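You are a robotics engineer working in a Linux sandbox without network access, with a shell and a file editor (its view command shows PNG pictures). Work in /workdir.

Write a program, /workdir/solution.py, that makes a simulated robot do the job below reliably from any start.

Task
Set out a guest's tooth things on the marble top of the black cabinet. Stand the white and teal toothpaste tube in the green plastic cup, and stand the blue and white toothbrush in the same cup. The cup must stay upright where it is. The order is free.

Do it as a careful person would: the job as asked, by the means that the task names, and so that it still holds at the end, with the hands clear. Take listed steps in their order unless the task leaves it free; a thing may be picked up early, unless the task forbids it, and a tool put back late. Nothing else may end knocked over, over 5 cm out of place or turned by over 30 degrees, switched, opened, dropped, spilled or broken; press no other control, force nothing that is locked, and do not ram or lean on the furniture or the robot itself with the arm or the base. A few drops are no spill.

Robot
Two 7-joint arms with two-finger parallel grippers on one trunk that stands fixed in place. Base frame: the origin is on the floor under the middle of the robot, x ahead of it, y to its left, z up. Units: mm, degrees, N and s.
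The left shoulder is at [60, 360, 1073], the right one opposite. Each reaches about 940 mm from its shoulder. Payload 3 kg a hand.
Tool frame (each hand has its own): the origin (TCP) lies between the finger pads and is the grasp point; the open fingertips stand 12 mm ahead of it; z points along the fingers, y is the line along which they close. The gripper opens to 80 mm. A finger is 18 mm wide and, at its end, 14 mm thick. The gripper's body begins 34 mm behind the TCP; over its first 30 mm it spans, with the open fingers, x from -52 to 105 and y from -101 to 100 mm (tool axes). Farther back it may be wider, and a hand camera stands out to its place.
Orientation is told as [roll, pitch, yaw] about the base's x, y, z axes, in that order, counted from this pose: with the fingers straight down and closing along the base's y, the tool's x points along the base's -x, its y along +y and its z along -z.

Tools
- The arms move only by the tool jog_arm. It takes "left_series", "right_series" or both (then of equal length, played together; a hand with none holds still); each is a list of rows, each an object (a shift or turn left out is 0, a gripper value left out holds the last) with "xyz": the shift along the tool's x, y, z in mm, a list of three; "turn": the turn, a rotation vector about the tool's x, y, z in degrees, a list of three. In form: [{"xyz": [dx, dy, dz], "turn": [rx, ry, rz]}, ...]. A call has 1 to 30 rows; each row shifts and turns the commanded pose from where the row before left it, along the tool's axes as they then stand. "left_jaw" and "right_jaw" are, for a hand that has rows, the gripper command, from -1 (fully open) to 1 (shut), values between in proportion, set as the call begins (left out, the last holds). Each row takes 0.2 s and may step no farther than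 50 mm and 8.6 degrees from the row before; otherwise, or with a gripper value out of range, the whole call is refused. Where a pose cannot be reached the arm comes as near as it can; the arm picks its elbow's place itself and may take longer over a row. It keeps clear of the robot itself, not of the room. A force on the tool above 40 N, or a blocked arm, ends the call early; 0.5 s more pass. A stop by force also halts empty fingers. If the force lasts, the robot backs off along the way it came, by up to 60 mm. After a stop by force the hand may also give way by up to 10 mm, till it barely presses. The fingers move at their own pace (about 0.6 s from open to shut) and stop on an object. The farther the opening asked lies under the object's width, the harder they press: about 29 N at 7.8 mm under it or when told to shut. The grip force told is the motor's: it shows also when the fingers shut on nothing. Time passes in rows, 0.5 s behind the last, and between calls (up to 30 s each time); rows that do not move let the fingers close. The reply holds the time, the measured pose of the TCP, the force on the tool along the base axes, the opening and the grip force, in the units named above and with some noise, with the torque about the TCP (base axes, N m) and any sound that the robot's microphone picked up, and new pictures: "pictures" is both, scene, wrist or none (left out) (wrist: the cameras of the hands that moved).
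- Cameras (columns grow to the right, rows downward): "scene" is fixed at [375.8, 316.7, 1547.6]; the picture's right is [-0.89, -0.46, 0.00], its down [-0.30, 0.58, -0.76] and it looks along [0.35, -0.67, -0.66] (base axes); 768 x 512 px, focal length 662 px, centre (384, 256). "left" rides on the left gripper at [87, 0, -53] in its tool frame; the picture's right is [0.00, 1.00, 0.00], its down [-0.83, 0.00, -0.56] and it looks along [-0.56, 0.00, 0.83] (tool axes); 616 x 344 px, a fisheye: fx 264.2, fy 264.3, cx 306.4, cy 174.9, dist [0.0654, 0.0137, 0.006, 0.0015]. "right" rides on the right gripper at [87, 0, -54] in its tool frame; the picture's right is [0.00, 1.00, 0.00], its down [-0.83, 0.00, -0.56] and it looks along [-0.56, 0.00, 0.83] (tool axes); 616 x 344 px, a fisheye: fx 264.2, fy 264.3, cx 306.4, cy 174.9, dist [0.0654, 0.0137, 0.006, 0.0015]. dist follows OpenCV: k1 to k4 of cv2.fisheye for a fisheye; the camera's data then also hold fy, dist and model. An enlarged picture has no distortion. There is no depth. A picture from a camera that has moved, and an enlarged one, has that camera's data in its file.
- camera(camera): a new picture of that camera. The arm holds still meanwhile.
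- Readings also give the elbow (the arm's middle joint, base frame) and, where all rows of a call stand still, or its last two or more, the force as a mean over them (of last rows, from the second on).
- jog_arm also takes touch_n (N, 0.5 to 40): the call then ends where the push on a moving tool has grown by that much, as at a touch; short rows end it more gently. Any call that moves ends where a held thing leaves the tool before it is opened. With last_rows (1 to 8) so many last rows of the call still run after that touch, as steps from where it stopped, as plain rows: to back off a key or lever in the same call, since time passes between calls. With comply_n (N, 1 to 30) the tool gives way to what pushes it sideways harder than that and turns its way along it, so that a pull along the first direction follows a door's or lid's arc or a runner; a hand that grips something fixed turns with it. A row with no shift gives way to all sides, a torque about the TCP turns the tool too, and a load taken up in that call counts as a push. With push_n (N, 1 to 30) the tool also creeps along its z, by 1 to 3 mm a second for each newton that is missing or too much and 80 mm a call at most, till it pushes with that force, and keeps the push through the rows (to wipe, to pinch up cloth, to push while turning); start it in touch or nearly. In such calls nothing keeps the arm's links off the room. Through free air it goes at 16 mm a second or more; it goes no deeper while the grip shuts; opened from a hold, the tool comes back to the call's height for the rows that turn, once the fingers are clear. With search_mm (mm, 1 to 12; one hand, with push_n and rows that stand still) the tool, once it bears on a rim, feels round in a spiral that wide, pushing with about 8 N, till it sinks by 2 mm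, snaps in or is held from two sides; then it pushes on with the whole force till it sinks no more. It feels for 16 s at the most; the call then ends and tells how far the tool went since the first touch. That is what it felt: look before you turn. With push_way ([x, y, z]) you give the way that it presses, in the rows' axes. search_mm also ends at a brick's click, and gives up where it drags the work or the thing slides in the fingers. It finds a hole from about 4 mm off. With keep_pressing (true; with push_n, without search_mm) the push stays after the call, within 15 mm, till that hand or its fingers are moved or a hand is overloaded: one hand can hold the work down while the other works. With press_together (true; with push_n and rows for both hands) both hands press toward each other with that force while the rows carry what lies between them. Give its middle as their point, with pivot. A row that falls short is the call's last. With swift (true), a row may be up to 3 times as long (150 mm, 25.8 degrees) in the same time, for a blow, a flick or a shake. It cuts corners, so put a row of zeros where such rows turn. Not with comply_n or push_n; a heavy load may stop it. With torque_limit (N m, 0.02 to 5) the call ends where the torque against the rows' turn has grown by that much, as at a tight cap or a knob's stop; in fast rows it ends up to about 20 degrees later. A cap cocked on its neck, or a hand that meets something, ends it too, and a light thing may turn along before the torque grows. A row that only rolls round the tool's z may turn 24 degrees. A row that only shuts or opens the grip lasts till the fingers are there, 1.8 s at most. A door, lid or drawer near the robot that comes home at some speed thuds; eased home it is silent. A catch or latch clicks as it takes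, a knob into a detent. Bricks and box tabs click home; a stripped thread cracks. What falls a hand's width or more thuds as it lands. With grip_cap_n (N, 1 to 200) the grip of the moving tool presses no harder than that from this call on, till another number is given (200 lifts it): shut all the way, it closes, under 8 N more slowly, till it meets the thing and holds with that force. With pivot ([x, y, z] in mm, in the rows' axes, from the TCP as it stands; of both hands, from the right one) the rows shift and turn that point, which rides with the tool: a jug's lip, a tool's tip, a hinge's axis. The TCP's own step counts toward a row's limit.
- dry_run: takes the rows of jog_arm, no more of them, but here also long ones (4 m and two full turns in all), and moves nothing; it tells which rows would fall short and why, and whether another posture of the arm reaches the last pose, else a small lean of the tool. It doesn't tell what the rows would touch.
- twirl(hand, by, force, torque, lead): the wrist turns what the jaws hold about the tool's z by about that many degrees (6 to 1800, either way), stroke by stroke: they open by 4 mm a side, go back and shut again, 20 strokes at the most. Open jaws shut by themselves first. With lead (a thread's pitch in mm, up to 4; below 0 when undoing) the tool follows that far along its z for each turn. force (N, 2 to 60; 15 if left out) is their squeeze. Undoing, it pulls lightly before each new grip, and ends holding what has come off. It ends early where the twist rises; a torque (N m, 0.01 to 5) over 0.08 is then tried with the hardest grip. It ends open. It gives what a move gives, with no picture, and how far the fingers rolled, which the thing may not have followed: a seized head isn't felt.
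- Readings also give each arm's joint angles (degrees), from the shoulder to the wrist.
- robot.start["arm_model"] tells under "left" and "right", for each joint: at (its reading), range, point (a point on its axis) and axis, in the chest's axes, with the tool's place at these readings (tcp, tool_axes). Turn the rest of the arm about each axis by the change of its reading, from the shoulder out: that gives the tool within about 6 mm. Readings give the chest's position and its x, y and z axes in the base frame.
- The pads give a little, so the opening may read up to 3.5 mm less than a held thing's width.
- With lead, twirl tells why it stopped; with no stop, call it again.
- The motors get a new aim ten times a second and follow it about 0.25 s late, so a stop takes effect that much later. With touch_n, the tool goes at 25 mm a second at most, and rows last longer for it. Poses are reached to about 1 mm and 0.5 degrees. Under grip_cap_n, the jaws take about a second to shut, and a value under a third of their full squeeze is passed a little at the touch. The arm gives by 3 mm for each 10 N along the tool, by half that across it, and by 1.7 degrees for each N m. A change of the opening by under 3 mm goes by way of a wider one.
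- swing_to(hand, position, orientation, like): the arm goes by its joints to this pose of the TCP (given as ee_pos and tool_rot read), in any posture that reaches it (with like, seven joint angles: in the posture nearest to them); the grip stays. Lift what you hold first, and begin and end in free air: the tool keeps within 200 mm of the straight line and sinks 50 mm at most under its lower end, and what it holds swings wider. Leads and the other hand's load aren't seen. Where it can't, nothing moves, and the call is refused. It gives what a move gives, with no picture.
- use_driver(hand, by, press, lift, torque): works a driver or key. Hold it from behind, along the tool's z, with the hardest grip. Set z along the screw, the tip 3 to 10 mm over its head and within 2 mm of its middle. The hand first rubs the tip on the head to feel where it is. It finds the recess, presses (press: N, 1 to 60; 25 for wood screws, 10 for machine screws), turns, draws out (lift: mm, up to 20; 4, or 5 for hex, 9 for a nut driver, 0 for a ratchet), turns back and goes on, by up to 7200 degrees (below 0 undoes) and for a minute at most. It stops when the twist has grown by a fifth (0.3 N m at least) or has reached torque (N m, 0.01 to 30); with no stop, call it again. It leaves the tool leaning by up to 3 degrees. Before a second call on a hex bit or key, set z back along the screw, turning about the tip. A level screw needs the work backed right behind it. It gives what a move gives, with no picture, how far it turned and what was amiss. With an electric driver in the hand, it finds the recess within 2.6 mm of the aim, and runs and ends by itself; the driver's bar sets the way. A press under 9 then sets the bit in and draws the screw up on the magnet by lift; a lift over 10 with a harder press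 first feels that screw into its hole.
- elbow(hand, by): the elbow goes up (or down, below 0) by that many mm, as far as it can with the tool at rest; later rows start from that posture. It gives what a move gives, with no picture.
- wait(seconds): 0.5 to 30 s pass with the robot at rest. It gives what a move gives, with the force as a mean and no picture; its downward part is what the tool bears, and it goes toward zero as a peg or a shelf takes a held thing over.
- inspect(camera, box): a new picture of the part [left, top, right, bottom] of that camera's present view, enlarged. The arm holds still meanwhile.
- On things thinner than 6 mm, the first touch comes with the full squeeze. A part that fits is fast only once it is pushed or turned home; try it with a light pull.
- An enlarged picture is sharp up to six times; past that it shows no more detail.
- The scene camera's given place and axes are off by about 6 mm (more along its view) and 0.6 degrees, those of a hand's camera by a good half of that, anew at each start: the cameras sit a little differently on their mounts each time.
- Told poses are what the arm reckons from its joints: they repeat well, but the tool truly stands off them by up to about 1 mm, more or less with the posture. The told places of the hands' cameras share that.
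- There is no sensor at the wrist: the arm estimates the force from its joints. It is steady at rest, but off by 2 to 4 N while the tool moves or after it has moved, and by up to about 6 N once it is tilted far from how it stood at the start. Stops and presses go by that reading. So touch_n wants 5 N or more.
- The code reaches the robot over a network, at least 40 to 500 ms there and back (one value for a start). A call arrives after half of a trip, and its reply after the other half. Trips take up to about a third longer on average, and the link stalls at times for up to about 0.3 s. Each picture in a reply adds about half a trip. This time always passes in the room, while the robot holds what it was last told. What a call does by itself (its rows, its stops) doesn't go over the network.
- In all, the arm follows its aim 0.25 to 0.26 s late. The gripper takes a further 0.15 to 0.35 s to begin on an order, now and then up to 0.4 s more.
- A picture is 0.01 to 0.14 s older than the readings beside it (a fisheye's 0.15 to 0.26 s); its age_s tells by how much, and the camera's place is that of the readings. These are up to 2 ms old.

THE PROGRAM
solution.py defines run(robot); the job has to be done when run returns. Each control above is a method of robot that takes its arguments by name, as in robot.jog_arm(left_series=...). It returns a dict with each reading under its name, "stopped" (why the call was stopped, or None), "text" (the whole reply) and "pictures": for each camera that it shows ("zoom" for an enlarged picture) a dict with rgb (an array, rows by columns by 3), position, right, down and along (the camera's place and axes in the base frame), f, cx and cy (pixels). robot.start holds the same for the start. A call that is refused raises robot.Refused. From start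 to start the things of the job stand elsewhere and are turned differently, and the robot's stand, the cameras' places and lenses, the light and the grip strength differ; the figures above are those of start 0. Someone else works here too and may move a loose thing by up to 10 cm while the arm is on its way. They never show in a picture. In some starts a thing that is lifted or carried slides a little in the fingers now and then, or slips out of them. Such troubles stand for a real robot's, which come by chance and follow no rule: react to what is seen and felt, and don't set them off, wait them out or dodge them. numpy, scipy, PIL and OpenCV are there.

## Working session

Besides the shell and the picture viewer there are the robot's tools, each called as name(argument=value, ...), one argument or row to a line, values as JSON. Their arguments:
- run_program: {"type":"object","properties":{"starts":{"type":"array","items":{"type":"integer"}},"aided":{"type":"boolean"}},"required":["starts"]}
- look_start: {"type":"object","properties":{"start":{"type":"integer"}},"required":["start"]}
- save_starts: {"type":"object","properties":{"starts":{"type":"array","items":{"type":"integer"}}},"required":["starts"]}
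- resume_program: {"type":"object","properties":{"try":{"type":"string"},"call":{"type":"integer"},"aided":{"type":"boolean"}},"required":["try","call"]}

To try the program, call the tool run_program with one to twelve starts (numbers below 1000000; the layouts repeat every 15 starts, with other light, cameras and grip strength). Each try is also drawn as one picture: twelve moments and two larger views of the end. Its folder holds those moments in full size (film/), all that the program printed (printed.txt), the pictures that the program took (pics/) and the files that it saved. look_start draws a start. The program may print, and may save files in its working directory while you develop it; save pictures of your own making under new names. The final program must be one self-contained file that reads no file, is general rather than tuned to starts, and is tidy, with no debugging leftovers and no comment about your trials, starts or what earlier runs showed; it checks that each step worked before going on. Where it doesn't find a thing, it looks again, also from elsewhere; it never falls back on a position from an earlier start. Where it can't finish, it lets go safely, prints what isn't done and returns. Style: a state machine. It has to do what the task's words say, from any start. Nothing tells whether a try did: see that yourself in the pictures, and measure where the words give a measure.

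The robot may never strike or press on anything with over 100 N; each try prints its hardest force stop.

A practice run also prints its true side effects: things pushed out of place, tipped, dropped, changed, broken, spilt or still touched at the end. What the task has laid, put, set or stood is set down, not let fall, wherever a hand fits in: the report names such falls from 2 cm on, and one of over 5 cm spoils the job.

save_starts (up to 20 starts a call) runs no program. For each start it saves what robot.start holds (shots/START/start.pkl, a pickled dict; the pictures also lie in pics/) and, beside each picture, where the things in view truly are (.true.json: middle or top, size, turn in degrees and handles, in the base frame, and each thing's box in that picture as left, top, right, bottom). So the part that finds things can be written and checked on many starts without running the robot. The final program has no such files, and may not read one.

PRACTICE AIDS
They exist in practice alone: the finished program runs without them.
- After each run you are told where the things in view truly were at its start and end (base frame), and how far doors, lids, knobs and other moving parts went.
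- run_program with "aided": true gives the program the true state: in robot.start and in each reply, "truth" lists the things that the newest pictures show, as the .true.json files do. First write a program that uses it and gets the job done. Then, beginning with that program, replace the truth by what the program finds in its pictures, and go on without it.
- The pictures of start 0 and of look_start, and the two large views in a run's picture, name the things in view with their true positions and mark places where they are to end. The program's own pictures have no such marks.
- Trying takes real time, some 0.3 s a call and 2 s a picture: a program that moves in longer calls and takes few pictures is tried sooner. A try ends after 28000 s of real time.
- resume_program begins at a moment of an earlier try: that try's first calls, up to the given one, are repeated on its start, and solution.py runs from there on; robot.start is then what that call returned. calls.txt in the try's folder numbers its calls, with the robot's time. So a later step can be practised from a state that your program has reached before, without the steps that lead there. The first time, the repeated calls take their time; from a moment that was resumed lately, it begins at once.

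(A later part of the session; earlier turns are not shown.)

```bash
cd /workdir; cat src/p3_plan.py
```

```text
# ---------------------------------------------------------------------------------------------------------- planning

HAND_BALLS = np.array(
    [[0, y, z, 21] for y in range(-80, 81, 20) for z in (-55, -80)]
    + [[-40, 0, -62, 18], [-40, 0, -76, 18], [94, 0, -69, 21], [62, 0, -86, 12], [0, -88, -104, 13], [0, 62, -122, 28]]
    + [[0, 0, z, 49] for z in (-140, -175, -210, -245)], float)
FINGER_BALLS = np.array([[-3, 7, 5, 7], [3, 7, 5, 7], [-3, 7, -5, 7], [3, 7, -5, 7], [0, 18, -22, 11]], float)

ABOVE_ALL = 260.0           # the height over the counter from which a hand meets none of the things
HOVER = 70.0                # of the tool over its grip, before it goes down
LIFT = 46.0                 # things are carried low and well in from the counter's edge, in case they slip
SAFE_FROM_EDGE = 190.0
OVER_RIM = 18.0             # of a thing's foot, before it goes into the cup
BESIDE_CUP = 75.0           # from a thing's place in the cup to where it is first looked at in the hand
BACK_OFF = 65.0
APPROACH_PLAY, RELEASE_PLAY = 30.0, 16.0            # by which the open fingers are wider than the thing
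OFF_CENTRE = {TUBE: 6.0, BRUSH: 19.5}
UPPER_LEVELS = {TUBE: {140: 0.0, 147: 0.8, 128: 0.3}, BRUSH: {128: 0.0, 140: 0.4, 121: 0.3}}
ANY_LEVEL = {thing: {level: abs(level - thing.length / 2) / 40 for level in range(12, thing.length - 5, 14)}
             for thing in THINGS}
HOVERING, GRIPPING, LIFTED, BESIDE, OVER = 3, 4, 6, -4, -3         # waypoints of a route that picks and places


class Arm:
    """Kinematics of one arm, for many postures at once."""
    MOST_STRETCHED = 30 * DEG

    def __init__(self, start, hand):
        model = start["arm_model"][hand]
        chest = frame(np.transpose(start["chest axes"]), start["chest position"])
        self.at = np.radians(model["at"])
        self.low, self.high = np.radians(model["range"]).T
        self.low[3] = self.MOST_STRETCHED
        self.points = carried(chest, model["point"])
        self.axes = unit(np.array(model["axis"]) @ chest[:3, :3].T)
        self.tool = chest @ frame(np.transpose(model["tool_axes"]), model["tcp"])

    def forward(self, joints):
        """The tool's pose, and a point and the axis of each joint."""
        pose, points, axes = np.tile(np.eye(4), (len(joints), 1, 1)), [], []
        for point, axis, angle in zip(self.points, self.axes, (joints - self.at).T):
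            points.append(pose[:, :3, :3] @ point + pose[:, :3, 3])
            axes.append(pose[:, :3, :3] @ axis)
            spin = turn(angle[:, None] * axis)
            pose = pose @ frame(spin, point - spin @ point)
        return pose @ self.tool, np.stack(points, axis=1), np.stack(axes, axis=1)

    def step(self, joints, goal):
        """The postures that reach nearby goals with the least motion, as the arm itself picks them."""
        for _ in range(2):
            tool, points, axes = self.forward(joints)
            rates = np.concatenate([np.cross(axes, tool[:, None, :3, 3] - points) / 1000, axes], axis=2)
            error = np.c_[(goal - tool)[:, :3, 3] / 1000, turn_vector(goal[:, :3, :3] @ tool[:, :3, :3].swapaxes(1, 2))]
            effort = np.linalg.solve(rates.swapaxes(1, 2) @ rates + 1e-5 * np.eye(6), error[..., None])
            joints = joints + np.clip((rates @ effort)[..., 0], -0.5, 0.5)
        return joints

    def body(self, joints, opening):
        """The tool's pose, and centres and radii of balls that fill fingers (first), hand and arm."""
        tool, points, axes = self.forward(joints)
        shoulder, upper, elbow, wrist, flange = (points[:, i] for i in (1, 2, 3, 5, 6))
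        forearm = axes[:, 4] * np.sign(np.sum(axes[:, 4] * (wrist - elbow), axis=1))[:, None]
        links = [((shoulder + upper) / 2, 75), (upper, 70), (elbow + 55 * axes[:, 3], 68), (elbow - 55 * axes[:, 3], 68),
                 (wrist - 310 * forearm, 65), (wrist - 230 * forearm, 62), (wrist - 160 * forearm + 40 * axes[:, 5], 58),
                 (wrist - 80 * forearm + 75 * axes[:, 5], 52), (wrist + 75 * axes[:, 5], 60), (wrist, 62),
                 ((wrist + flange) / 2, 58)]
        finger = FINGER_BALLS[:, :3] + np.multiply.outer(np.broadcast_to(opening, len(joints)), [[0, 0.5, 0]])
        centres = [carried(tool, finger), carried(tool, finger * [1, -1, 1]), carried(tool, HAND_BALLS[:, :3]),
                   np.stack([centre for centre, _ in links], axis=1)]
        radii = np.r_[FINGER_BALLS[:, 3], FINGER_BALLS[:, 3], HAND_BALLS[:, 3], [radius for _, radius in links]]
        return tool, np.concatenate(centres, axis=1), radii

    def balls(self, joints, opening):
        """Centres and radii of all the balls of one or several postures."""
        _, centres, radii = self.body(np.reshape(joints, (-1, 7)), opening)
        return centres.reshape(-1, 3), np.tile(radii, len(centres))


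def shortfall(value, wanted):
    """A cost that grows from 0 to 1 as a value sinks from what is wanted to zero."""
    return np.maximum(1 - value / wanted, 0) ** 2


def opening_for(width, play):
    return np.minimum(width + play, FULL_OPENING)


def arms_apart(centres, radii, balls):
    """For each posture of one arm: how far its large balls keep from these balls, beyond a safe distance."""
    large, other_large = radii > 20, balls[1] > 20
    apart = cdist(centres[:, large].reshape(-1, 3), balls[0][other_large]) - balls[1][other_large]
    return (apart.min(axis=1, initial=np.inf).reshape(len(centres), large.sum()) - radii[large]).min(axis=1) - 35


@dataclass
class Routes:
    """Alternative routes of one hand, grown leg by leg. Those that the arm cannot follow freely drop out."""
    arm: Arm
    room: Room
    keep_off: tuple         # centres and radii of balls that the other arm takes up
    joints: np.ndarray      # per route: the posture at each waypoint
    ways: np.ndarray        # per route: its waypoints
    width: np.ndarray       # per route: the handled thing's width between the fingers
    hold: np.ndarray        # per route: that thing's pose in the tool's frame
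    goal: np.ndarray        # per route: the pose in which it is set down
    cost: np.ndarray

    PER_ROUTE = ("joints", "ways", "width", "hold", "goal", "cost")

    def __len__(self):
        return len(self.cost)

    def __getitem__(self, index):
        return replace(self, **{name: getattr(self, name)[index] for name in self.PER_ROUTE})

    def __add__(self, other):
        return replace(self, **{name: np.concatenate([getattr(self, name), getattr(other, name)])
                                for name in self.PER_ROUTE})

    def cheapest(self, count):
        return self[np.argsort(self.cost)[:count]]

    def best(self):
        """The cheapest route on its own, or None."""
        return self[np.argmin(self.cost)] if len(self) else None

    def pose(self, index=-1):
        return pose_at(self.ways[..., index, :])

    def branch(self, count):
        """Each route count times, and the number of each copy."""
        return self[np.repeat(np.arange(len(self)), count)], np.tile(np.arange(count), len(self))

    def dearer(self, by):
        return replace(self, cost=self.cost + by)

    def ending_clear_of(self, balls):
        _, centres, radii = self.arm.body(self.joints[:, -1], FULL_OPENING)
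        gap = arms_apart(centres, radii, balls)
        return self.dearer(6 * shortfall(gap, 60))[gap > 25]

    def shift(self, by, **how):
        """Add a straight leg without a turn."""
        return self.through([waypoint(shifted(self.pose(), by), self.ways[:, -1, 5])], **how)

    def travel(self, goals, **how):
        """Add three legs to the goal poses: straight or over the top, and with the wrist turning either way round."""
        start = self.ways[:, -1]
        near = waypoint(goals, start[:, 5])
        far = near.copy()
        far[:, 5] -= 2 * np.pi * np.sign(near[:, 5] - start[:, 5])
        worth_it = np.abs(far[:, 5]) < 250 * DEG
        routes, start, goal = self + self[worth_it], np.r_[start, start[worth_it]], np.r_[near, far[worth_it]]
        up, over = start.copy(), goal.copy()
        up[:, 2] = over[:, 2] = np.maximum(np.maximum(start[:, 2], goal[:, 2]), self.room.top + ABOVE_ALL)
        return (routes + routes.dearer(0.5)).through([np.r_[start, up], np.r_[goal, over], np.r_[goal, goal]], **how)

    def through(self, waypoints, **how):
        routes, kept = self, np.arange(len(self))
        for goal in waypoints:
            joints, cost = routes.play(goal[kept], **how)
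            routes = replace(routes, joints=np.concatenate([routes.joints, joints[:, None]], axis=1),
                             ways=np.concatenate([routes.ways, goal[kept, None]], axis=1), cost=routes.cost + cost)
            routes, kept = routes[np.isfinite(cost)], kept[np.isfinite(cost)]
        return routes

    def play(self, goal, load=None, target=None, close=False):
        """Follow one leg. Gives the postures at its end and the costs, which are infinite where it fails.

        load is the thing in the hand and target the one that the fingers go round. On a close leg the fingers and the
        load are meant to come near the counter and the cup.
        """
        start, joints = self.ways[:, -1], self.joints[:, -1].copy()
        span, opening = goal - start, opening_for(self.width, RELEASE_PLAY if load else APPROACH_PLAY)
        steps = np.ceil(np.maximum(np.linalg.norm(span[:, :3], axis=1) / 35, np.linalg.norm(span[:, 3:], axis=1) / 0.2))
        motion, worst = np.zeros(len(self)), np.zeros(len(self))
        for step in range(1, int(steps.max(initial=0)) + 1):
            live = np.flatnonzero((steps >= step) & np.isfinite(worst))
            if not len(live):
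                break
            aim = pose_at(start[live] + span[live] * (step / steps[live, None]))
            after = self.arm.step(joints[live], aim)
            stride = np.abs(after - joints[live]).max(axis=1)
            tool, centres, radii = self.arm.body(after, opening[live])
            slack = np.minimum(after - self.arm.low, self.arm.high - after).min(axis=1)
            gap, risk = self.hand_gap(centres, radii, load, target, close)
            if load and not close:
                load_gap, load_risk = self.load_gap(load, tool @ self.hold[live])
                gap, risk = np.minimum(gap, load_gap), risk + load_risk
            cost = 12 * shortfall(slack, 25 * DEG) + 6 * shortfall(gap, 25) + risk
            astray = np.linalg.norm((tool - aim)[:, :3, 3], axis=1) > 2
            cost[astray | (stride > 0.6) | (slack < 3 * DEG) | (gap < (1 if close else 4))] = np.inf
            joints[live], motion[live], worst[live] = after, motion[live] + stride, np.maximum(worst[live], cost)
        return joints, worst + 0.3 * motion

    def hand_gap(self, centres, radii, load, target, close):
        """The least clearance of the arm, and a cost for coming low over the clutter."""
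        room, fingers = self.room, 2 * len(FINGER_BALLS)
        rest = slice(fingers if close else 0, None)
        gaps = [room.wall_distance(centres) - radii - 10, (room.counter_distance(centres) - radii)[:, rest] - 6,
                arms_apart(centres, radii, self.keep_off)[:, None]]
        for thing, pose in room.others(load).items():
            gap = thing.distance(pose, centres) - radii
            gaps.append(3 * gap[:, fingers:] if thing is target else gap)
        low = (room.clutter_distance(centres) - radii)[:, rest].min(axis=1)
        return np.hstack(gaps).min(axis=1), 2 * shortfall(low, 10)

    def load_gap(self, load, poses):
        """The least clearance of the carried thing, and a cost for being low over the clutter or beyond the counter."""
        room, balls = self.room, load.balls()
        centres = carried(poses, balls[:, :3])
        gaps = [room.wall_distance(centres), room.counter_distance(centres)]
        gaps += [thing.distance(pose, centres) for thing, pose in room.others(load).items()]
        low = (room.clutter_distance(centres) - balls[:, 3]).min(axis=1)
        risk = 2 * shortfall(low, 10) + 3 * shortfall(load.middle(poses)[:, 0] - room.edge, 110)
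        return (np.min(gaps, axis=0) - balls[:, 3]).min(axis=1), risk


def grips(thing, room, levels):
    """Ways to take a thing at these levels (each with a cost), as tool poses, widths and costs."""
    pose = room.poses[thing]
    across, normal, along = pose[:3, :3].T
    closings = [(normal, 1, 0.0), (across, 0, 2.5)] if thing is TUBE else [(unit(np.cross(UP, along)), 0, 0.0)]
    found = []
    for closing, dimension, closing_cost in closings:
        down = unit(closing[2] * closing - UP)
        for y, tip, (level, level_cost) in product((closing, -closing), np.arange(-50, 51, 10) * DEG, levels.items()):
            z = turn(tip * y) @ down
            x = np.cross(y, z)
            lean, angle = np.arccos(np.clip(-z[2], -1, 1)), turn_between(z, -along) @ y
            spot, width = pose[:3, 3] + level * along, 2 * thing.section(level)[dimension]
            fingers = FINGER_TIP * -z[2] + FINGER_HALF_WIDTH * abs(x[2]) + opening_for(width, APPROACH_PLAY) / 2 * abs(y[2])
            too_low = room.top + fingers - spot[2]
            camera_on_axis = -55 * DEG < angle < -5 * DEG
            blocked = any(np.linalg.norm((spot - other)[:2]) < 22 for other in room.blocked)
            if lean > (22 if too_low > 0 else 50) * DEG or camera_on_axis or blocked:
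                continue
            cost = closing_cost + level_cost + (lean / ((7 if too_low > 0 else 25) * DEG)) ** 2 + 1.5 * (angle < -0.1)
            found.append((frame(np.c_[x, y, z], spot + z * max(too_low, 0) / z[2]), width, cost))
    return [np.array(column) for column in zip(*found)]


def plan_pick(routes, thing, levels):
    """Extend a hand's route: over the thing (three legs), down to it, up with it, and in from the counter's edge."""
    pose = routes.room.poses[thing]
    options = grips(thing, routes.room, levels)
    if not options:
        return routes[:0]
    tools, widths, costs = options
    routes, _ = routes.branch(len(tools))
    routes = replace(routes, width=widths, hold=np.linalg.inv(tools) @ pose, cost=costs)
    routes = routes.travel(shifted(tools, HOVER * UP)).shift(-HOVER * UP, target=thing, close=True)
    routes = routes.shift(LIFT / 2 * UP, load=thing, close=True)
    too_near_edge = max(routes.room.edge + SAFE_FROM_EDGE - thing.middle(pose)[0], 0.0)
    routes, which = routes.branch(3)
    inward = too_near_edge * which / 2
    return routes.dearer((too_near_edge - inward) / 15).shift(np.outer(inward, [1, 0, 0]) + LIFT / 2 * UP, load=thing)


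def places_in_cup(thing, room):
    """Upright poses of a thing on the cup's floor, the sides to come from, and costs.

    The tube stands off centre with its flat to the brush's side, so that it leaves a gap there.
    """
    floor = room.poses[CUP][:3, 3] + CUP_FLOOR * UP
    axes = turn(np.outer(np.arange(0, 360, 15) * DEG, UP))
    inside = [other for other in THINGS if other is not thing and room.in_cup(other)]
    if not inside:
        brush_side = heading(np.copysign(90 * DEG, room.poses.get(BRUSH, room.poses[CUP])[1, 3] - floor[1]))
        facing = axes[:, :, 1] @ brush_side
        off = -np.sign(facing)[:, None] * axes[:, :, 1] if thing is TUBE else brush_side
        poses = frame(axes, floor + OFF_CENTRE[thing] * off)
        sides = unit((thing.middle(room.poses[thing]) - poses[:, :3, 3]) * [1, 1, 0])
        return poses, sides, 12 * (1 - facing ** 2) * (thing is TUBE)
    other, balls, sides = inside[0], thing.balls(), heading(np.arange(0, 360, 10) * DEG)
    poses = frame(axes[:, None], floor + OFF_CENTRE[thing] * sides)
    gaps = other.distance(room.poses[other], carried(poses, balls[:, :3])) - balls[:, 3]
    entry = other.distance(room.poses[other], carried(poses, np.outer(np.arange(90, 200, 10), UP))) - balls[0, 3]
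    costs = shortfall(gaps.min(axis=2), 5) + 6 * shortfall(entry.min(axis=2), 14)
    widest = costs.argmin(axis=1)
    return poses[np.arange(len(axes)), widest], sides[widest], costs.min(axis=1)


def places_in_the_open(thing, room):
    """Resting poses of a thing on a free part of the counter nearby, the sides to come from, and costs."""
    now = thing.middle(room.poses[thing])
    spots = np.array(list(product(room.edge + np.arange(120, 201, 40), now[1] + np.arange(-300, 301, 50), [room.top])))
    costs = np.linalg.norm((spots - now)[:, :2], axis=1) / 200 + 20 * shortfall(room.wall_distance(spots), 260)
    costs += sum(20 * shortfall(other.distance(pose, spots), 220) for other, pose in room.others(thing).items())
    poses = np.array([resting(thing, thing.length / 2, spots[costs.argmin()], bearing * DEG, slope * DEG, room.top)
                      for slope in SLOPES[thing][0] for bearing in range(0, 360, 20)])
    return poses, np.zeros((len(poses), 3)), np.zeros(len(poses))


def plan_place(routes, thing, places):
    """Extend routes that hold a thing: beside one of the places (three legs), over it, down, and away."""
    poses, sides, costs = places(thing, routes.room)
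    routes, which = routes.branch(len(poses))
    routes = replace(routes, goal=poses[which]).dearer(costs[which])
    tools = routes.goal @ np.linalg.inv(routes.hold)
    away = np.linalg.norm((routes.pose() @ routes.hold - routes.goal)[:, :2, 3], axis=1, keepdims=True)
    rise = CUP.length - CUP_FLOOR + OVER_RIM if places is places_in_cup else LIFT
    beside = shifted(tools, rise * UP + np.minimum(away, BESIDE_CUP) * sides[which])
    sensible = tools[:, 2, 2] < np.sin(12 * DEG)
    routes = routes[sensible].travel(beside[sensible], load=thing)
    routes = routes.shift((routes.goal - routes.pose() @ routes.hold)[:, :3, 3] * [1, 1, 0], load=thing)
    routes = routes.shift(-rise * UP, load=thing, close=True)
    return routes.shift(way_out(routes.pose()), load=thing, close=True)


def way_out(tool):
    """The shift that takes open fingers off a thing."""
    return BACK_OFF * (0.25 * UP - tool[..., :3, 2])


def plan_view(routes, mount, spot, elevation, rate):
    """Extend a hand's route to where its camera looks at a spot. rate gives a cost for a pose of the camera."""
    azimuth, raised, distance = (grid.ravel() for grid in np.meshgrid(
        np.arange(-120, 121, 15) * DEG, np.array([-10, 0, 12]) * DEG, [290.0, 360.0, 450.0, 560.0]))
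    slope = elevation + raised
    place = spot - distance[:, None] * (heading(azimuth) * np.cos(slope)[:, None] - np.outer(np.sin(slope), UP))
    clear_of_fingers = 10 * DEG
    pitch = 90 * DEG - slope + clear_of_fingers - np.arccos(mount[2, 2])
    axes = turn(np.outer(azimuth, UP)) @ turn(np.outer(-pitch, [0, 1, 0])) @ FINGERS_DOWN
    high = place[:, 2] > routes.room.top + ABOVE_ALL
    tools = frame(axes, place - axes @ mount[:3, 3])[high]
    costs = ((raised / (15 * DEG)) ** 2 + ((distance - 320) / 130) ** 2)[high] + [rate(tool @ mount) for tool in tools]
    routes, _ = routes.branch(len(tools))
    return routes.dearer(costs).travel(tools)
```

```bash
cd /workdir; cat src/p4_rig.py
```

```text
# ------------------------------------------------------------------------------------------------------------- robot

class Setback(Exception):
    """A step did not go as planned."""


class Rig:
    """The robot's readings and moves."""
    ROWS_A_CALL, ROW_TURN, EMPTY_BELOW = 30, 7 * DEG, 1.2

    def __init__(self, robot):
        self.robot, self.readings = robot, dict(robot.start)
        self.arms = {hand: Arm(robot.start, hand) for hand in HANDS}
        self.yaws = dict.fromkeys(HANDS, 0.0)
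        self.shut = self.loaded = None          # the hand that was told to grip, and the one that still holds

    def tool(self, hand):
        axes = Rotation.from_euler("xyz", self.readings[f"{hand}_tool_rot"], degrees=True).as_matrix()
        return frame(axes @ FINGERS_DOWN, self.readings[f"{hand}_ee_pos"])

    def way(self, hand, pose=None):
        """The waypoint of a hand's present pose, or of one nearby."""
        return waypoint(self.tool(hand) if pose is None else pose, self.yaws[hand])

    def joints(self, hand):
        return np.radians(self.readings[f"{hand}_joint angles"])

    def opening(self, hand):
        return self.readings[f"{hand}_opening"]

    def balls(self, hand):
        return self.arms[hand].balls(self.joints(hand), self.opening(hand))

    def jog(self, hand, rows, **options):
        """One call. Tells why it was stopped, if it was."""
        reply = self.robot.jog_arm(**{f"{hand}_series": rows}, **options)
        self.readings.update(reply)
        if self.loaded == hand and (self.opening(hand) < self.EMPTY_BELOW or "left the tool" in (reply["stopped"] or "")):
            self.loaded = None
            raise Setback("the fingers are empty")
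        return reply["stopped"]

    def open(self, hand, opening):
        if self.shut == hand:
            self.shut = self.loaded = None
        if abs(self.opening(hand) - opening) > 2:
            self.jog(hand, [{}], **{f"{hand}_jaw": float(1 - 2 * opening / FULL_OPENING)})

    def grip(self, hand):
        self.shut = self.loaded = hand
        self.jog(hand, [{}], **{f"{hand}_jaw": 1.0})

    def follow(self, hand, ways, stride=45.0, **options):
        """Move a hand through waypoints in rows of up to this length. Tells why it was stopped, if it was."""
        path = [self.way(hand)]
        for goal in ways:
            span = goal - path[-1]
            rows = max(np.linalg.norm(span[:3]) / stride, (np.linalg.norm(span[3:5]) + abs(span[5])) / self.ROW_TURN)
            path += list(np.linspace(path[-1], goal, int(np.ceil(rows)) + 1)[1:])
        for first in range(0, len(path) - 1, self.ROWS_A_CALL):
            part = np.array(path[first:first + self.ROWS_A_CALL + 1])
            rows = [{"xyz": step[:3, 3].tolist(), "turn": np.degrees(turn_vector(step[:3, :3])).tolist()}
                    for step in np.linalg.inv(pose_at(part[:-1])) @ pose_at(part[1:])]
            self.yaws[hand] = (part[:, 5].min() + part[:, 5].max()) / 2
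            stopped = self.jog(hand, rows, **options)
            self.yaws[hand] = self.way(hand)[5]
            if stopped:
                return stopped
        return None

    def move(self, hand, ways, stride=45.0):
        """Follow waypoints through free air, and make sure that the hand arrives."""
        stopped = self.follow(hand, ways, stride)
        miss = self.way(hand) - ways[-1]
        if stopped or np.linalg.norm(miss[:3]) > 15 or np.linalg.norm(miss[3:]) > 5 * DEG:
            raise Setback(f"the {hand} hand did not arrive ({stopped or 'it fell short'})")

    def shift(self, hand, by, stride=20.0, **options):
        return self.follow(hand, [self.way(hand, shifted(self.tool(hand), by))], stride, **options)

    def feel_down(self, hand, depth, beyond):
        """Go down by a depth and creep on beyond it. Gives how far short of the depth it touched, or None."""
        bottom, creep = self.tool(hand)[2, 3] - depth, 7.0 if beyond else 0.0
        touched = (self.shift(hand, -max(depth - creep, 0) * UP, stride=5.0, touch_n=7)
                   or beyond and self.shift(hand, -(creep + beyond) * UP, stride=1.0, touch_n=5))
        return self.tool(hand)[2, 3] - bottom if touched else None


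class Eyes:
    """The cameras. They keep the room's poses up to date."""
    CUP_LOST, CUP_NOISE, AIM_ERROR = 100.0, 1.5, 0.4 * DEG

    def __init__(self, rig, room):
        self.rig, self.room = rig, room
        self.lenses = {name: Camera.of(picture) for name, picture in rig.robot.start["pictures"].items()}
        self.mounts = {hand: np.linalg.inv(rig.tool(hand)) @ self.lenses[hand].pose for hand in HANDS}
        self.doubt = np.diag([self.CUP_LOST] * 2 + [self.AIM_ERROR] * 6) ** 2

    def camera(self, name):
        lens = self.lenses[name]
        return replace(lens, pose=self.rig.tool(name) @ self.mounts[name]) if name in HANDS else lens

    def screens(self, camera):
        centres, radii = (np.concatenate(part) for part in zip(*map(self.rig.balls, HANDS)))
        outside = np.linalg.norm(centres - camera.place, axis=1) > radii + 15
        return centres[outside], radii[outside]

    def wide_view(self, name):
        camera = self.camera(name)
        return View(self.rig.robot.camera(camera=name)["pictures"][name]["rgb"], camera, self.screens(camera))

    def close_up(self, name, points, margin):
        """An enlarged view of some points and a margin round them."""
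        camera = self.camera(name)
        pixels, spare = camera.project(points), margin * camera.scale(points.mean(axis=0))
        low = np.clip(pixels.min(axis=0) - spare, 0, camera.size - 60)
        high = np.clip(pixels.max(axis=0) + spare, low + 60, camera.size)
        picture = self.rig.robot.inspect(camera=name, box=np.r_[low, high].astype(int).tolist())["pictures"]["zoom"]
        return View(picture["rgb"], replace(Camera.of(picture), pose=camera.pose), self.screens(camera))

    def close_ups(self, thing, pose, margin, least_share=0.2):
        """Enlarged views of a thing by those hands whose cameras can see enough of it."""
        return {hand: self.close_up(hand, thing.outline(pose), margin) for hand in HANDS
                if share_seen(thing, pose, self.camera(hand), self.screens(self.camera(hand)), self.room) > least_share}

    def calibrate(self, hand):
        error = mount_error(self.wide_view(hand), self.rig.tool(hand), self.rig.opening(hand))
        self.mounts[hand] = self.mounts[hand] @ frame(np.eye(3), error)

    def find(self, things):
        """Look for things in all that the cameras see from where they are."""
        wide_views = {name: self.wide_view(name) for name in self.lenses}
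        for thing in things:
            sightings = [identify(thing, [self.close_up(name, spot[None], 1.1 * thing.length)], self.room)
                         for name, view in wide_views.items() for spot in likely_spots(thing, view, self.room)]
            self.room.note(thing, max(sightings, key=lambda sighting: sighting[1], default=(None, 0.0))[0])

    def find_again(self, thing):
        """Look closely at where a thing was. Tells whether it is there or close by; if not, its pose is forgotten."""
        views = self.close_ups(thing, self.room.poses.pop(thing), 80)
        return self.room.note(thing, identify(thing, list(views.values()), self.room)[0])

    def follow_up(self, thing):
        """Fit a resting thing afresh. Gives how far it is from where it was; zero where no camera can see it."""
        before = self.room.poses[thing]
        views = list(self.close_ups(thing, before, 25).values())
        if not views:
            return 0.0
        pose, quality = fit(thing, before, views, self.room, 4 * LEVEL, 3 * DEG * UP)
        if quality < LIKELY:
            return np.inf
        self.room.poses[thing] = pose
        return np.linalg.norm(thing.middle(pose) - thing.middle(before))

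    def in_hand(self, thing, hand, hold):
        """Fit a thing that may have slid or turned between the pads. Gives its pose in the tool's frame, or None."""
        tool = self.rig.tool(hand)
        views = list(self.close_ups(thing, tool @ hold, 45).values())
        starts = tool @ frame(turn(np.outer(np.radians([0, -15, 15, -30, 30]), [0, 1, 0])), np.zeros(3)) @ hold
        start = max(starts, key=lambda pose: judge(thing, pose, views, self.room, 6)(pose))
        axes = tool[:3, :3].T
        pose, quality = fit(thing, start, views, self.room, axes * [[4], [1], [4]], axes * [[1], [6], [1]] * DEG,
                            pivot=tool[:3, 3], blurs=(7, 3, 0.7))
        self.room.poses[thing] = pose if quality > LIKELY else tool @ hold
        return np.linalg.inv(tool) @ pose if quality > LIKELY else None

    def track_cup(self):
        """Measure the cup with each hand camera that has a good view of it. Tells whether one of them found it."""
        sightings = [(hand, view.camera, identify(CUP, [view], self.room)[0])
                     for hand, view in self.close_ups(CUP, self.room.poses[CUP], 100, least_share=0.7).items()]
        sightings = [sighting for sighting in sightings if sighting[2] is not None]
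        if sightings:
            self.weigh(sightings)
        return bool(sightings)

    def doubt_cup(self, by):
        self.doubt[:2, :2] += by ** 2 * np.eye(2)

    def weigh(self, sightings):
        """A Kalman step for the cup's place and for the small errors in the aim of the two hand cameras."""
        cup, effects, misses = self.room.poses[CUP], [], []
        for hand, camera, seen in sightings:
            ray = CUP.middle(seen) - camera.place
            swing = np.cross(ray, camera.pose[:3, :3].T)
            slip = (swing - np.outer(swing[:, 2], ray / ray[2]))[:, :2].T
            effects.append(np.hstack([np.eye(2)] + [slip * (hand == each) for each in HANDS]))
            misses.append((seen - cup)[:2, 3])
        effect, miss = np.vstack(effects), np.concatenate(misses)

        def spread():
            return effect @ self.doubt @ effect.T + self.CUP_NOISE ** 2 * np.eye(len(miss))

        if miss @ np.linalg.solve(spread(), miss) > 20:
            self.doubt_cup(self.CUP_LOST)
        gain = self.doubt @ effect.T @ np.linalg.inv(spread())
        self.doubt -= gain @ effect @ self.doubt
        shift, *aims = np.split(gain @ miss, [2, 5])
        for hand, aim in zip(HANDS, aims):
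            self.mounts[hand] = self.mounts[hand] @ frame(turn(aim), np.zeros(3))
        for thing in [CUP] + [thing for thing in THINGS if self.room.in_cup(thing)]:
            self.room.poses[thing] = shifted(self.room.poses[thing], shift @ LEVEL)

    def look_into_cup(self):
        """Note which of the things that are not known to be elsewhere stand in the cup."""
        room, cup = self.room, self.room.poses[CUP]
        candidates = [thing for thing in THINGS if thing not in room.poses or room.in_cup(thing)]
        floor = shifted(cup, CUP_FLOOR * UP)
        views = [self.close_up(hand, BRUSH.outline(floor), 50) for hand in HANDS if candidates]
        for thing in candidates:
            pose = room.poses.pop(thing, floor)
            if thing is TUBE:
                pose = tube_in_cup(pose, views, room)
            elif not any(blue_in_cup(view, cup) for view in views):
                pose = None
            room.note(thing, pose)
```

```bash
cd /workdir; cat src/p5_job.py; cat dev/debug.py dev/build.sh dev/sum.sh dev/c.py dev/replay.py dev/ed.py
```

```text
# --------------------------------------------------------------------------------------------------------------- job

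class State(Enum):
    SURVEY = auto()
    SEARCH = auto()
    CHECK = auto()
    LOCATE = auto()
    PLAN = auto()
    APPROACH = auto()
    GRIP = auto()
    CARRY = auto()
    AIM = auto()
    LOWER = auto()
    SET_ASIDE = auto()
    RELEASE = auto()
    RECOVER = auto()
    END = auto()


class Job:
    """The state machine. Each state is a method of its name that does one step, checks it and gives the next state."""
    MOST_STEPS, MOST_TRIES, MOST_SWEEPS, MOST_AIMS = 400, 12, 3, 7
    CARRY_STRIDE = 25.0

    def __init__(self, robot):
        self.rig, self.room = Rig(robot), Room()
        self.eyes = Eyes(self.rig, self.room)
        self.thing = self.hand = self.route = self.places = self.slot = None
        self.tries, self.sweeps, self.aims, self.looks = Counter(), Counter(), 0, 0
        self.last_seen = None

    def run(self):
        state = State.SURVEY
        for _ in range(self.MOST_STEPS):
            try:
                state = getattr(self, state.name.lower())()
            except (Setback, self.rig.robot.Refused) as trouble:
                print(f"{state.name}: {trouble}")
                state = State.END if state is State.SURVEY else State.RECOVER
            if state is State.END:
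                break
        self.end()

    def survey(self):
        """Raise both hands in front of the counter, calibrate their cameras, and find its edge and the side wall."""
        rig, room = self.rig, self.room
        for post, (x, y) in enumerate(((420, 330), (370, 380), (450, 420))):
            for hand in HANDS:
                goal = np.array([x, y * OUTWARD[hand], room.top + 340, 0, 0, 0])
                rig.open(hand, FULL_OPENING)
                rig.move(hand, [np.r_[rig.way(hand)[:2], goal[2:]], goal])
                if post == 0:
                    self.eyes.calibrate(hand)
            view = self.eyes.wide_view("left")
            room.edge = room.edge or find_edge(view, room.top) or find_edge(self.eyes.wide_view("right"), room.top)
            room.wall = room.wall or find_wall(view)
            if room.edge and room.wall:
                return State.SEARCH
        raise Setback("the counter's edge or the wall beside it is not to be seen")

    def search(self):
        """Look for what is missing: from here, where it was last seen, and then all along the counter."""
        room = self.room
        wanted = [thing for thing in (CUP,) + THINGS if thing not in room.poses and self.worth_trying(thing)]
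        spots = [np.array([room.edge + 170, y, room.top]) for y in (0, 300, -300, room.wall - 160, -560)]
        for spot in [None] + [self.last_seen] * (self.last_seen is not None) + spots:
            if spot is not None:
                self.face(spot)
            self.eyes.find([thing for thing in wanted if thing not in room.poses])
            if all(thing in room.poses for thing in wanted):
                break
        self.sweeps.update(thing for thing in wanted if thing not in room.poses)
        if CUP in room.poses:
            return State.CHECK
        return State.SEARCH if self.worth_trying(CUP) else State.END

    def check(self):
        """Measure the cup, see what stands in it, and choose the thing to fetch next."""
        room = self.room
        self.face(room.poses[CUP][:3, 3] + 80 * UP)
        if not self.eyes.track_cup():
            print("CHECK: the cup does not stand where it was seen")
            self.tries[CUP] += 1
            room.poses.clear()
            return State.SEARCH
        self.eyes.look_into_cup()
        self.thing = next((thing for thing in THINGS if not room.in_cup(thing) and self.worth_trying(thing)), None)
        if self.thing is None:
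            return State.END
        return State.LOCATE if self.thing in room.poses else State.SEARCH

    def locate(self):
        """Measure the thing's pose from close by, with both cameras."""
        if not self.worth_trying(self.thing):
            return State.CHECK
        self.tries[self.thing] += 1
        self.last_seen = self.thing.middle(self.room.poses[self.thing])
        self.face(self.last_seen)
        return State.PLAN if self.eyes.find_again(self.thing) else State.SEARCH

    def plan(self):
        """Choose hand, grip and route. A thing that is too hemmed in for a grip at its upper end is first moved."""
        for levels, self.places in ((UPPER_LEVELS, places_in_cup), (ANY_LEVEL, places_in_the_open)):
            routes = {hand: plan_place(plan_pick(self.routes(hand, NO_BALLS), self.thing, levels[self.thing]).cheapest(24),
                                       self.thing, self.places).best() for hand in HANDS}
            for self.hand in sorted((hand for hand in HANDS if routes[hand] is not None), key=lambda hand: routes[hand].cost):
                self.route = routes[self.hand]
                if self.post_watcher():
                    return State.APPROACH
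        print(f"PLAN: no free way to the {self.thing.name}")
        return State.LOCATE

    def approach(self):
        """Bring the open fingers over the thing, and correct their place by a fresh look."""
        rig, hand, route = self.rig, self.hand, self.route
        rig.open(hand, opening_for(route.width, APPROACH_PLAY))
        rig.move(hand, route.ways[1:HOVERING + 1])
        if self.eyes.follow_up(self.thing) > 12:
            raise Setback(f"the {self.thing.name} is no longer where it was")
        rig.move(hand, [rig.way(hand, shifted(self.room.poses[self.thing] @ np.linalg.inv(route.hold), HOVER * UP))])
        return State.GRIP

    def grip(self):
        """Go down round the thing (to the counter, if it lies there), see that it is between the fingers, and shut."""
        rig, hand, name = self.rig, self.hand, self.thing.name
        to_counter = self.route.ways[GRIPPING, 2] < self.room.top + FINGER_TIP + 4
        short = rig.feel_down(hand, HOVER, beyond=8.0 * to_counter)
        if self.eyes.follow_up(self.thing) > 9:
            raise Setback(f"the {name} is not between the fingers")
        if short is not None and short > 4:
            self.room.blocked.append(rig.tool(hand)[:3, 3])
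            raise Setback(f"the fingers met something on the way down to the {name}")
        rig.grip(hand)
        if abs(rig.opening(hand) - self.route.width) > 8:
            rig.open(hand, opening_for(rig.opening(hand), RELEASE_PLAY))
            raise Setback(f"what was gripped is not as wide as the {name}")
        return State.CARRY

    def carry(self):
        """Lift the thing and bring it beside the cup, upright."""
        to_cup = self.places is places_in_cup
        self.rig.move(self.hand, self.route.ways[GRIPPING + 1:(BESIDE if to_cup else LIFTED) + 1], self.CARRY_STRIDE)
        self.slot, self.aims = None, 0
        return State.AIM if to_cup else State.SET_ASIDE

    def aim(self):
        """See how the thing sits in the fingers and where the cup is, and correct until it is upright over its slot."""
        room, thing = self.room, self.thing
        self.aims += 1
        hold = self.eyes.in_hand(thing, self.hand, self.route.hold)
        if hold is None or self.aims > self.MOST_AIMS or not self.eyes.track_cup():
            print(f"AIM: the {thing.name} cannot be lined up with the cup")
            return State.SET_ASIDE
        self.route = replace(self.route, hold=hold)
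        if self.slot is not None:
            miss = (room.poses[thing] - room.poses[CUP])[:3, 3] - self.slot
            if np.linalg.norm(miss[:2]) < 1.5 + 0.4 * self.aims and room.poses[thing][2, 2] > np.cos(3 * DEG):
                return State.LOWER
        if not self.bring_over(places_in_cup):
            print(f"AIM: the {thing.name} does not go into the cup as it is held")
            return State.SET_ASIDE
        self.slot = (self.route.goal - room.poses[CUP])[:3, 3]
        return State.AIM

    def lower(self):
        """Lower the thing until the cup's floor bears it."""
        rig, hand = self.rig, self.hand
        over = rig.way(hand)
        short = rig.feel_down(hand, self.room.poses[self.thing][2, 3] - self.route.goal[2, 3], beyond=15.0)
        if short is not None and short < 18:
            return State.RELEASE
        print(f"LOWER: the {self.thing.name} did not come to rest on the cup's floor")
        rig.move(hand, [over], stride=10.0)
        self.slot = None
        return State.AIM

    def set_aside(self):
        """Set the held thing down on a free part of the counter."""
        self.room.poses[self.thing] = self.held_pose()
        self.bring_over(places_in_the_open)
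        self.set_down()
        return State.RELEASE

    def release(self):
        """Open the fingers a little and draw them off the thing."""
        self.room.poses[self.thing] = self.held_pose()
        self.eyes.doubt_cup(3.0)
        self.let_go()
        return State.CHECK

    def recover(self):
        """After a setback: take the working hand up into free air, and look again."""
        rig, room, hand = self.rig, self.room, self.hand
        if hand is None:
            return State.SEARCH
        if rig.loaded:
            self.tries[self.thing] += 1
            rig.shift(hand, max(room.top + CUP.length + OVER_RIM - self.thing.outline(self.held_pose())[:, 2].min(), 1.0) * UP)
            return State.SET_ASIDE if self.worth_trying(self.thing) else State.END
        lost = rig.shut == hand
        if lost:
            self.last_seen = np.r_[self.thing.middle(self.held_pose())[:2], room.top]
            del room.poses[self.thing]
        self.let_go()
        return State.CHECK if lost else State.LOCATE

    def end(self):
        """Leave nothing in the hands, and say what is not done."""
        if self.rig.loaded:
            with suppress(Setback):
                self.set_down()
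        if self.hand:
            self.let_go()
        undone = [thing.name for thing in THINGS if CUP not in self.room.poses or not self.room.in_cup(thing)]
        print(f"Not done: the cup does not show the {' or the '.join(undone)}." if undone else
              "Done: the toothpaste tube and the toothbrush stand in the cup.")

    # Steps that several states share.

    def worth_trying(self, thing):
        return self.tries[thing] < self.MOST_TRIES and self.sweeps[thing] < self.MOST_SWEEPS

    def held_pose(self):
        return self.rig.tool(self.hand) @ self.route.hold

    def routes(self, hand, keep_off):
        """The root of all routes of a hand: where it is now."""
        rig = self.rig
        hold = self.route.hold if rig.loaded == hand else np.eye(4)
        return Routes(rig.arms[hand], self.room, keep_off, rig.joints(hand)[None, None], rig.way(hand)[None, None],
                      np.array([rig.opening(hand)]), hold[None], np.eye(4)[None], np.zeros(1))

    def face(self, spot):
        """Turn both cameras on a spot, from the left and from the right, and a little differently each time."""
        swing, elevation = np.radians(((0, 50), (15, 44), (-15, 56))[self.looks % 3])
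        self.looks += 1
        between = np.mean([self.rig.tool(hand)[1, 3] for hand in HANDS])
        for hand in HANDS if spot[1] > between else HANDS[::-1]:
            wanted = heading(np.arctan2(spot[1], spot[0]) * 0.7 - OUTWARD[hand] * 45 * DEG + swing)
            self.rig.open(hand, FULL_OPENING)
            route = plan_view(self.routes(hand, self.rig.balls(OTHER[hand])), self.eyes.mounts[hand], spot, elevation,
                              lambda camera: 14 * (1 - unit((spot - camera[:3, 3]) * [1, 1, 0]) @ wanted)).best()
            if route is not None:
                self.rig.move(hand, route.ways[1:])

    def post_watcher(self):
        """Take the other hand out of the route's way, to where its camera sees the grip, the held thing and the cup."""
        room, thing, route, watcher = self.room, self.thing, self.route, OTHER[self.hand]
        spot, closing = room.poses[CUP][:3, 3] + 130 * UP, route.pose(OVER)[:3, 1]
        scenes = [(weight, what, room.poses[CUP] if what is CUP else route.pose(at) @ route.hold,
                   route.arm.balls(route.joints[at], route.width))
                  for weight, what, at in ((3, thing, GRIPPING), (6, thing, BESIDE), (10, thing, OVER),
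                                           (15, CUP, BESIDE), (15, CUP, OVER))]

        def rate(pose):
            camera = replace(self.eyes.lenses[watcher], pose=pose)
            hidden = sum(weight * (1 - share_seen(what, at, camera, screens, room)) for weight, what, at, screens in scenes)
            return hidden + 6 * (1 - (unit((spot - camera.place) * [1, 1, 0]) @ closing) ** 2)

        swept = route.arm.balls(np.linspace(route.joints[:-1], route.joints[1:], 5), route.width)
        post = plan_view(self.routes(watcher, self.rig.balls(self.hand)), self.eyes.mounts[watcher], spot, 32 * DEG,
                         rate).ending_clear_of(swept).best()
        if post is not None:
            self.rig.move(watcher, post.ways[1:])
            self.eyes.track_cup()
        return post is not None

    def bring_over(self, places):
        """Carry the held thing over the best of some places. Tells whether there is a way to any."""
        route = plan_place(self.routes(self.hand, self.rig.balls(OTHER[self.hand])), self.thing, places).best()
        if route is not None:
            self.route = route
            self.rig.move(self.hand, route.ways[1:OVER + 1], self.CARRY_STRIDE)
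        return route is not None

    def set_down(self):
        self.rig.feel_down(self.hand, self.thing.outline(self.held_pose())[:, 2].min() - self.room.top, beyond=20.0)

    def let_go(self):
        """Open the working hand, draw it back and raise it over the things."""
        rig, hand, self.hand = self.rig, self.hand, None
        if rig.shut == hand:
            rig.open(hand, opening_for(rig.opening(hand), RELEASE_PLAY))
        if rig.tool(hand)[2, 3] < self.room.top + ABOVE_ALL:
            rig.shift(hand, way_out(rig.tool(hand)), stride=12.0)
            rig.shift(hand, max(self.room.top + ABOVE_ALL - rig.tool(hand)[2, 3], 0) * UP)


def run(robot):
    Job(robot).run()


# ======================================================================================= DEBUG (never in the final file)
import pickle as _pk, time as _time, traceback as _tb
_N = {CUP: 'plastic cup', TUBE: 'toothpaste tube', BRUSH: 'toothbrush'}
class _Spy:
    def __init__(s, robot):
        s.r = robot; s.start = robot.start; s.Refused = robot.Refused; s.log = []; s.truth = {}; s.clock = 0; s.note('start', {}, robot.start)
    def note(s, name, k, rep):
        s.log.append((name, k, {**rep, 'pictures': {n: {a: b for a, b in p.items() if a != 'rgb'} for n, p in (rep.get('pictures') or {}).items()}}))
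        T = rep.get('truth') or []
        for t in (T['things'] if isinstance(T, dict) else T): s.truth[t['name']] = t
        s.clock = rep.get('clock', s.clock)
        if name == 'jog_arm':
            h = 'left' if 'left_series' in k else 'right'
            snd = [l for l in rep['text'].split('\n') if 'sound' in l or 'heard' in l or 'thud' in l]
            if rep['stopped'] or snd or h + '_jaw' in k and k[h + '_jaw'] > -1:
                print(f"    #{len(s.log)-1} {h} {rep[h+'_ee_pos']} o {rep[h+'_opening']} g {rep[h+'_grasp_force']} F {rep[h+'_wrist_force']} {(rep['stopped'] or '')[:90]} {snd or ''}")
    def __getattr__(s, name):
        def call(**k):
            rep = getattr(s.r, name)(**k); s.note(name, k, rep); return rep
        return call
_S = None
def _show(thing, pose):
    if pose is None: return f'{thing.name} None' + (f" | true {_S.truth[_N[thing]]['centre']} yaw {_S.truth[_N[thing]]['yaw']} tilt {_S.truth[_N[thing]]['tilt']}" if _N[thing] in _S.truth else '')
    m = thing.middle(pose); z = pose[:3, 2]; a = pose[:3, 0] if abs(z[2]) > .9 or thing is TUBE else z
    out = f"{thing.name} {m.round(1)} yaw {np.degrees(np.arctan2(a[1], a[0])):.0f} slope {np.degrees(np.arcsin(np.clip(z[2],-1,1))):.1f}"
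    t = _S.truth.get(_N[thing])
    return out + (f" | err {(m - t['centre']).round(1)} tyaw {t['yaw']} ttilt {t['tilt']}" if t else '')
_fit, _identify, _depth = fit, identify, [0, []]
def fit(thing, pose, views, *a, **k):
    p, q = _fit(thing, pose, views, *a, **k)
    per = [round(float(judge(thing, p, [v], a[0], .7)(p)), 2) for v in views]
    if _depth[0]: _depth[1].append(f"{q:.2f}" + (f"/{head_shows(p, views):.2f}" if thing is BRUSH and q > .5 else '') + (f"@{np.degrees(np.arcsin(np.clip(p[2,2],-1,1))):.0f}" if thing is not CUP else ''))
    else: print(f"    #{len(_S.log)-1} fit q {q:.2f} {per} n {[Match(thing, p, v, a[0].others(thing), .7).count for v in views]} moved {np.linalg.norm(thing.middle(p) - thing.middle(pose)):.1f}", _show(thing, p))
    return p, q
def identify(thing, views, room):
    _depth[:] = 1, []
    p, q = _identify(thing, views, room); _depth[0] = 0
    print(f"    #{len(_S.log)-1} identify {len(views)}v [{' '.join(_depth[1])}]", _show(thing, p)); return p, q
def _wrap(name):
    f = getattr(Job, name)
    def g(self):
        print(f"{name.upper()}  #{len(_S.log)-1} t={_S.clock} cpu={_time.process_time():.0f}")
        r = f(self)
        if name == 'survey': print('    edge', self.room.edge, 'wall', self.room.wall, {h: m[:3, 3].round(1) for h, m in self.eyes.mounts.items()})
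        if name in ('check', 'aim') and CUP in self.room.poses: print('    KF', _show(CUP, self.room.poses[CUP]), 'in cup:', [t.name for t in THINGS if self.room.in_cup(t)])
        if name == 'plan' and r is State.APPROACH:
            R = self.route; w = self.eyes.camera(OTHER[self.hand]).place
            print('   ', self.hand, self.places.__name__, f'cost {R.cost:.1f} width {R.width:.1f} level {np.linalg.inv(R.hold)[2,3]:.0f}', 'grip', np.degrees(R.ways[GRIPPING, 3:]).round(), 'place', np.degrees(R.ways[OVER, 3:]).round(), 'watch', (w - self.room.poses[CUP][:3, 3]).round())
        if name in ('lower', 'release', 'recover', 'carry') and _S.truth: print('    true', *[(t['centre'], t['yaw'], t['tilt']) for n in _N.values() for t in [_S.truth.get(n)] if t])
        return r
    setattr(Job, name, g)
for _s in State: _wrap(_s.name.lower())
def run(robot):
    global _S
    _S = _Spy(robot)
    try: (globals().get('_main') or (lambda r: Job(r).run()))(_S)
    except Exception: _tb.print_exc(file=__import__('sys').stdout)
    finally:
        if type(robot).__name__ != 'Fake': _pk.dump(_S.log, open('log.pkl', 'wb'))
        print(' ' * 3000)
#!/bin/bash
# dev/build.sh [debug [extra files]]
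cd /workdir; cat src/p1_geom.py <(echo) src/p2_vision.py <(echo) src/p3_plan.py src/p4_rig.py src/p5_job.py > solution.py
if [ "$1" = debug ]; then shift; cat dev/debug.py "$@" >> solution.py; fi
python3 -c "import ast;ast.parse(open('solution.py').read())" && wc -l solution.py
#!/bin/bash
for d in /workdir/runs/$1*; do echo == $(basename $d); grep -E "^[A-Z_]+:|^Done|^Not|Trace|Error|places_|thud|left the tool" $d/printed.txt | sed 's/; the commanded.*\[/ [/; s/; the comm.*//; s/places_//; s/ F \[[^]]*\]//' | cut -c1-150; done
"""c.py RUN COLS SIZE callidx... -> dev/v.png"""
import sys,cv2
sys.path.insert(0,'/workdir/dev')
from mont import mont
from replay import load
idx=[int(a) for a in sys.argv[4:]]; L=load(sys.argv[1],idx); size=int(sys.argv[3]); ims=[]
for i in idx:
    for c,p in L[i][2]['pictures'].items():
        im=p['rgb'][...,::-1]; s=size/max(im.shape[:2]); im=cv2.resize(im,None,fx=s,fy=s,interpolation=cv2.INTER_AREA)
        cv2.putText(im,f"{i} {L[i][1].get('camera',c)}",(4,14),0,.5,(0,0,255),1); ims.append(im)
cv2.imwrite('/workdir/dev/v.png',mont(ims,int(sys.argv[2])))
"""replay.py RUNDIR : rerun solution.py (debug build) against the logged replies; importable: load(run) -> log with rgb"""
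import sys,pickle,glob,cv2,numpy as np
def load(run,only=None):
    run=glob.glob(f'/workdir/runs/{run}*')[0] if not run.startswith('/') else run
    L=pickle.load(open(run+'/log.pkl','rb'))
    F=sorted((f for f in glob.glob(run+'/pics/*.png') if '/000_' not in f),key=lambda f:int(f.split('/')[-1].split('_')[0]))
    assert len(F)==sum(len(r['pictures']) for n,k,r in L[1:]),(len(F),sum(len(r['pictures']) for n,k,r in L[1:]))
    F=iter(F)
    for i,(n,k,r) in enumerate(L):
        for c,p in r['pictures'].items():
            p['file']=next(F) if i else f'{run}/pics/000_{c}.png'
            if only is None or i in only: p['rgb']=cv2.imread(p['file'])[...,::-1].copy()
    return L
class Fake:
    replay=True
    class Refused(Exception): pass
    def __init__(s,L): s.L=L; s.i=0; s.start=L[0][2]
    def __getattr__(s,name):
        def call(**k):
            s.i+=1
            if s.i>=len(s.L) or s.L[s.i][0]!=name: print('DIVERGED at',s.i,name); raise SystemExit
            return s.L[s.i][2]
        return call
if __name__=='__main__':
    L=load(sys.argv[1]); exec(open('/workdir/solution.py').read()); run(Fake(L))
def ed(p,*pairs):
    p='/workdir/src/'+p if not p.startswith(('/','dev')) else p; s=open(p).read()
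    for a,b in zip(pairs[::2],pairs[1::2]):
        assert s.count(a)==1,(s.count(a),a); s=s.replace(a,b)
    open(p,'w').write(s)
def between(p,a,b,new):
    p='/workdir/src/'+p if not p.startswith(('/','dev')) else p; s=open(p).read(); assert s.count(a)==1,(s.count(a),a); i=s.index(a); j=s.index(b,i+1) if b else len(s)
    open(p,'w').write(s[:i]+new+s[j:])
```

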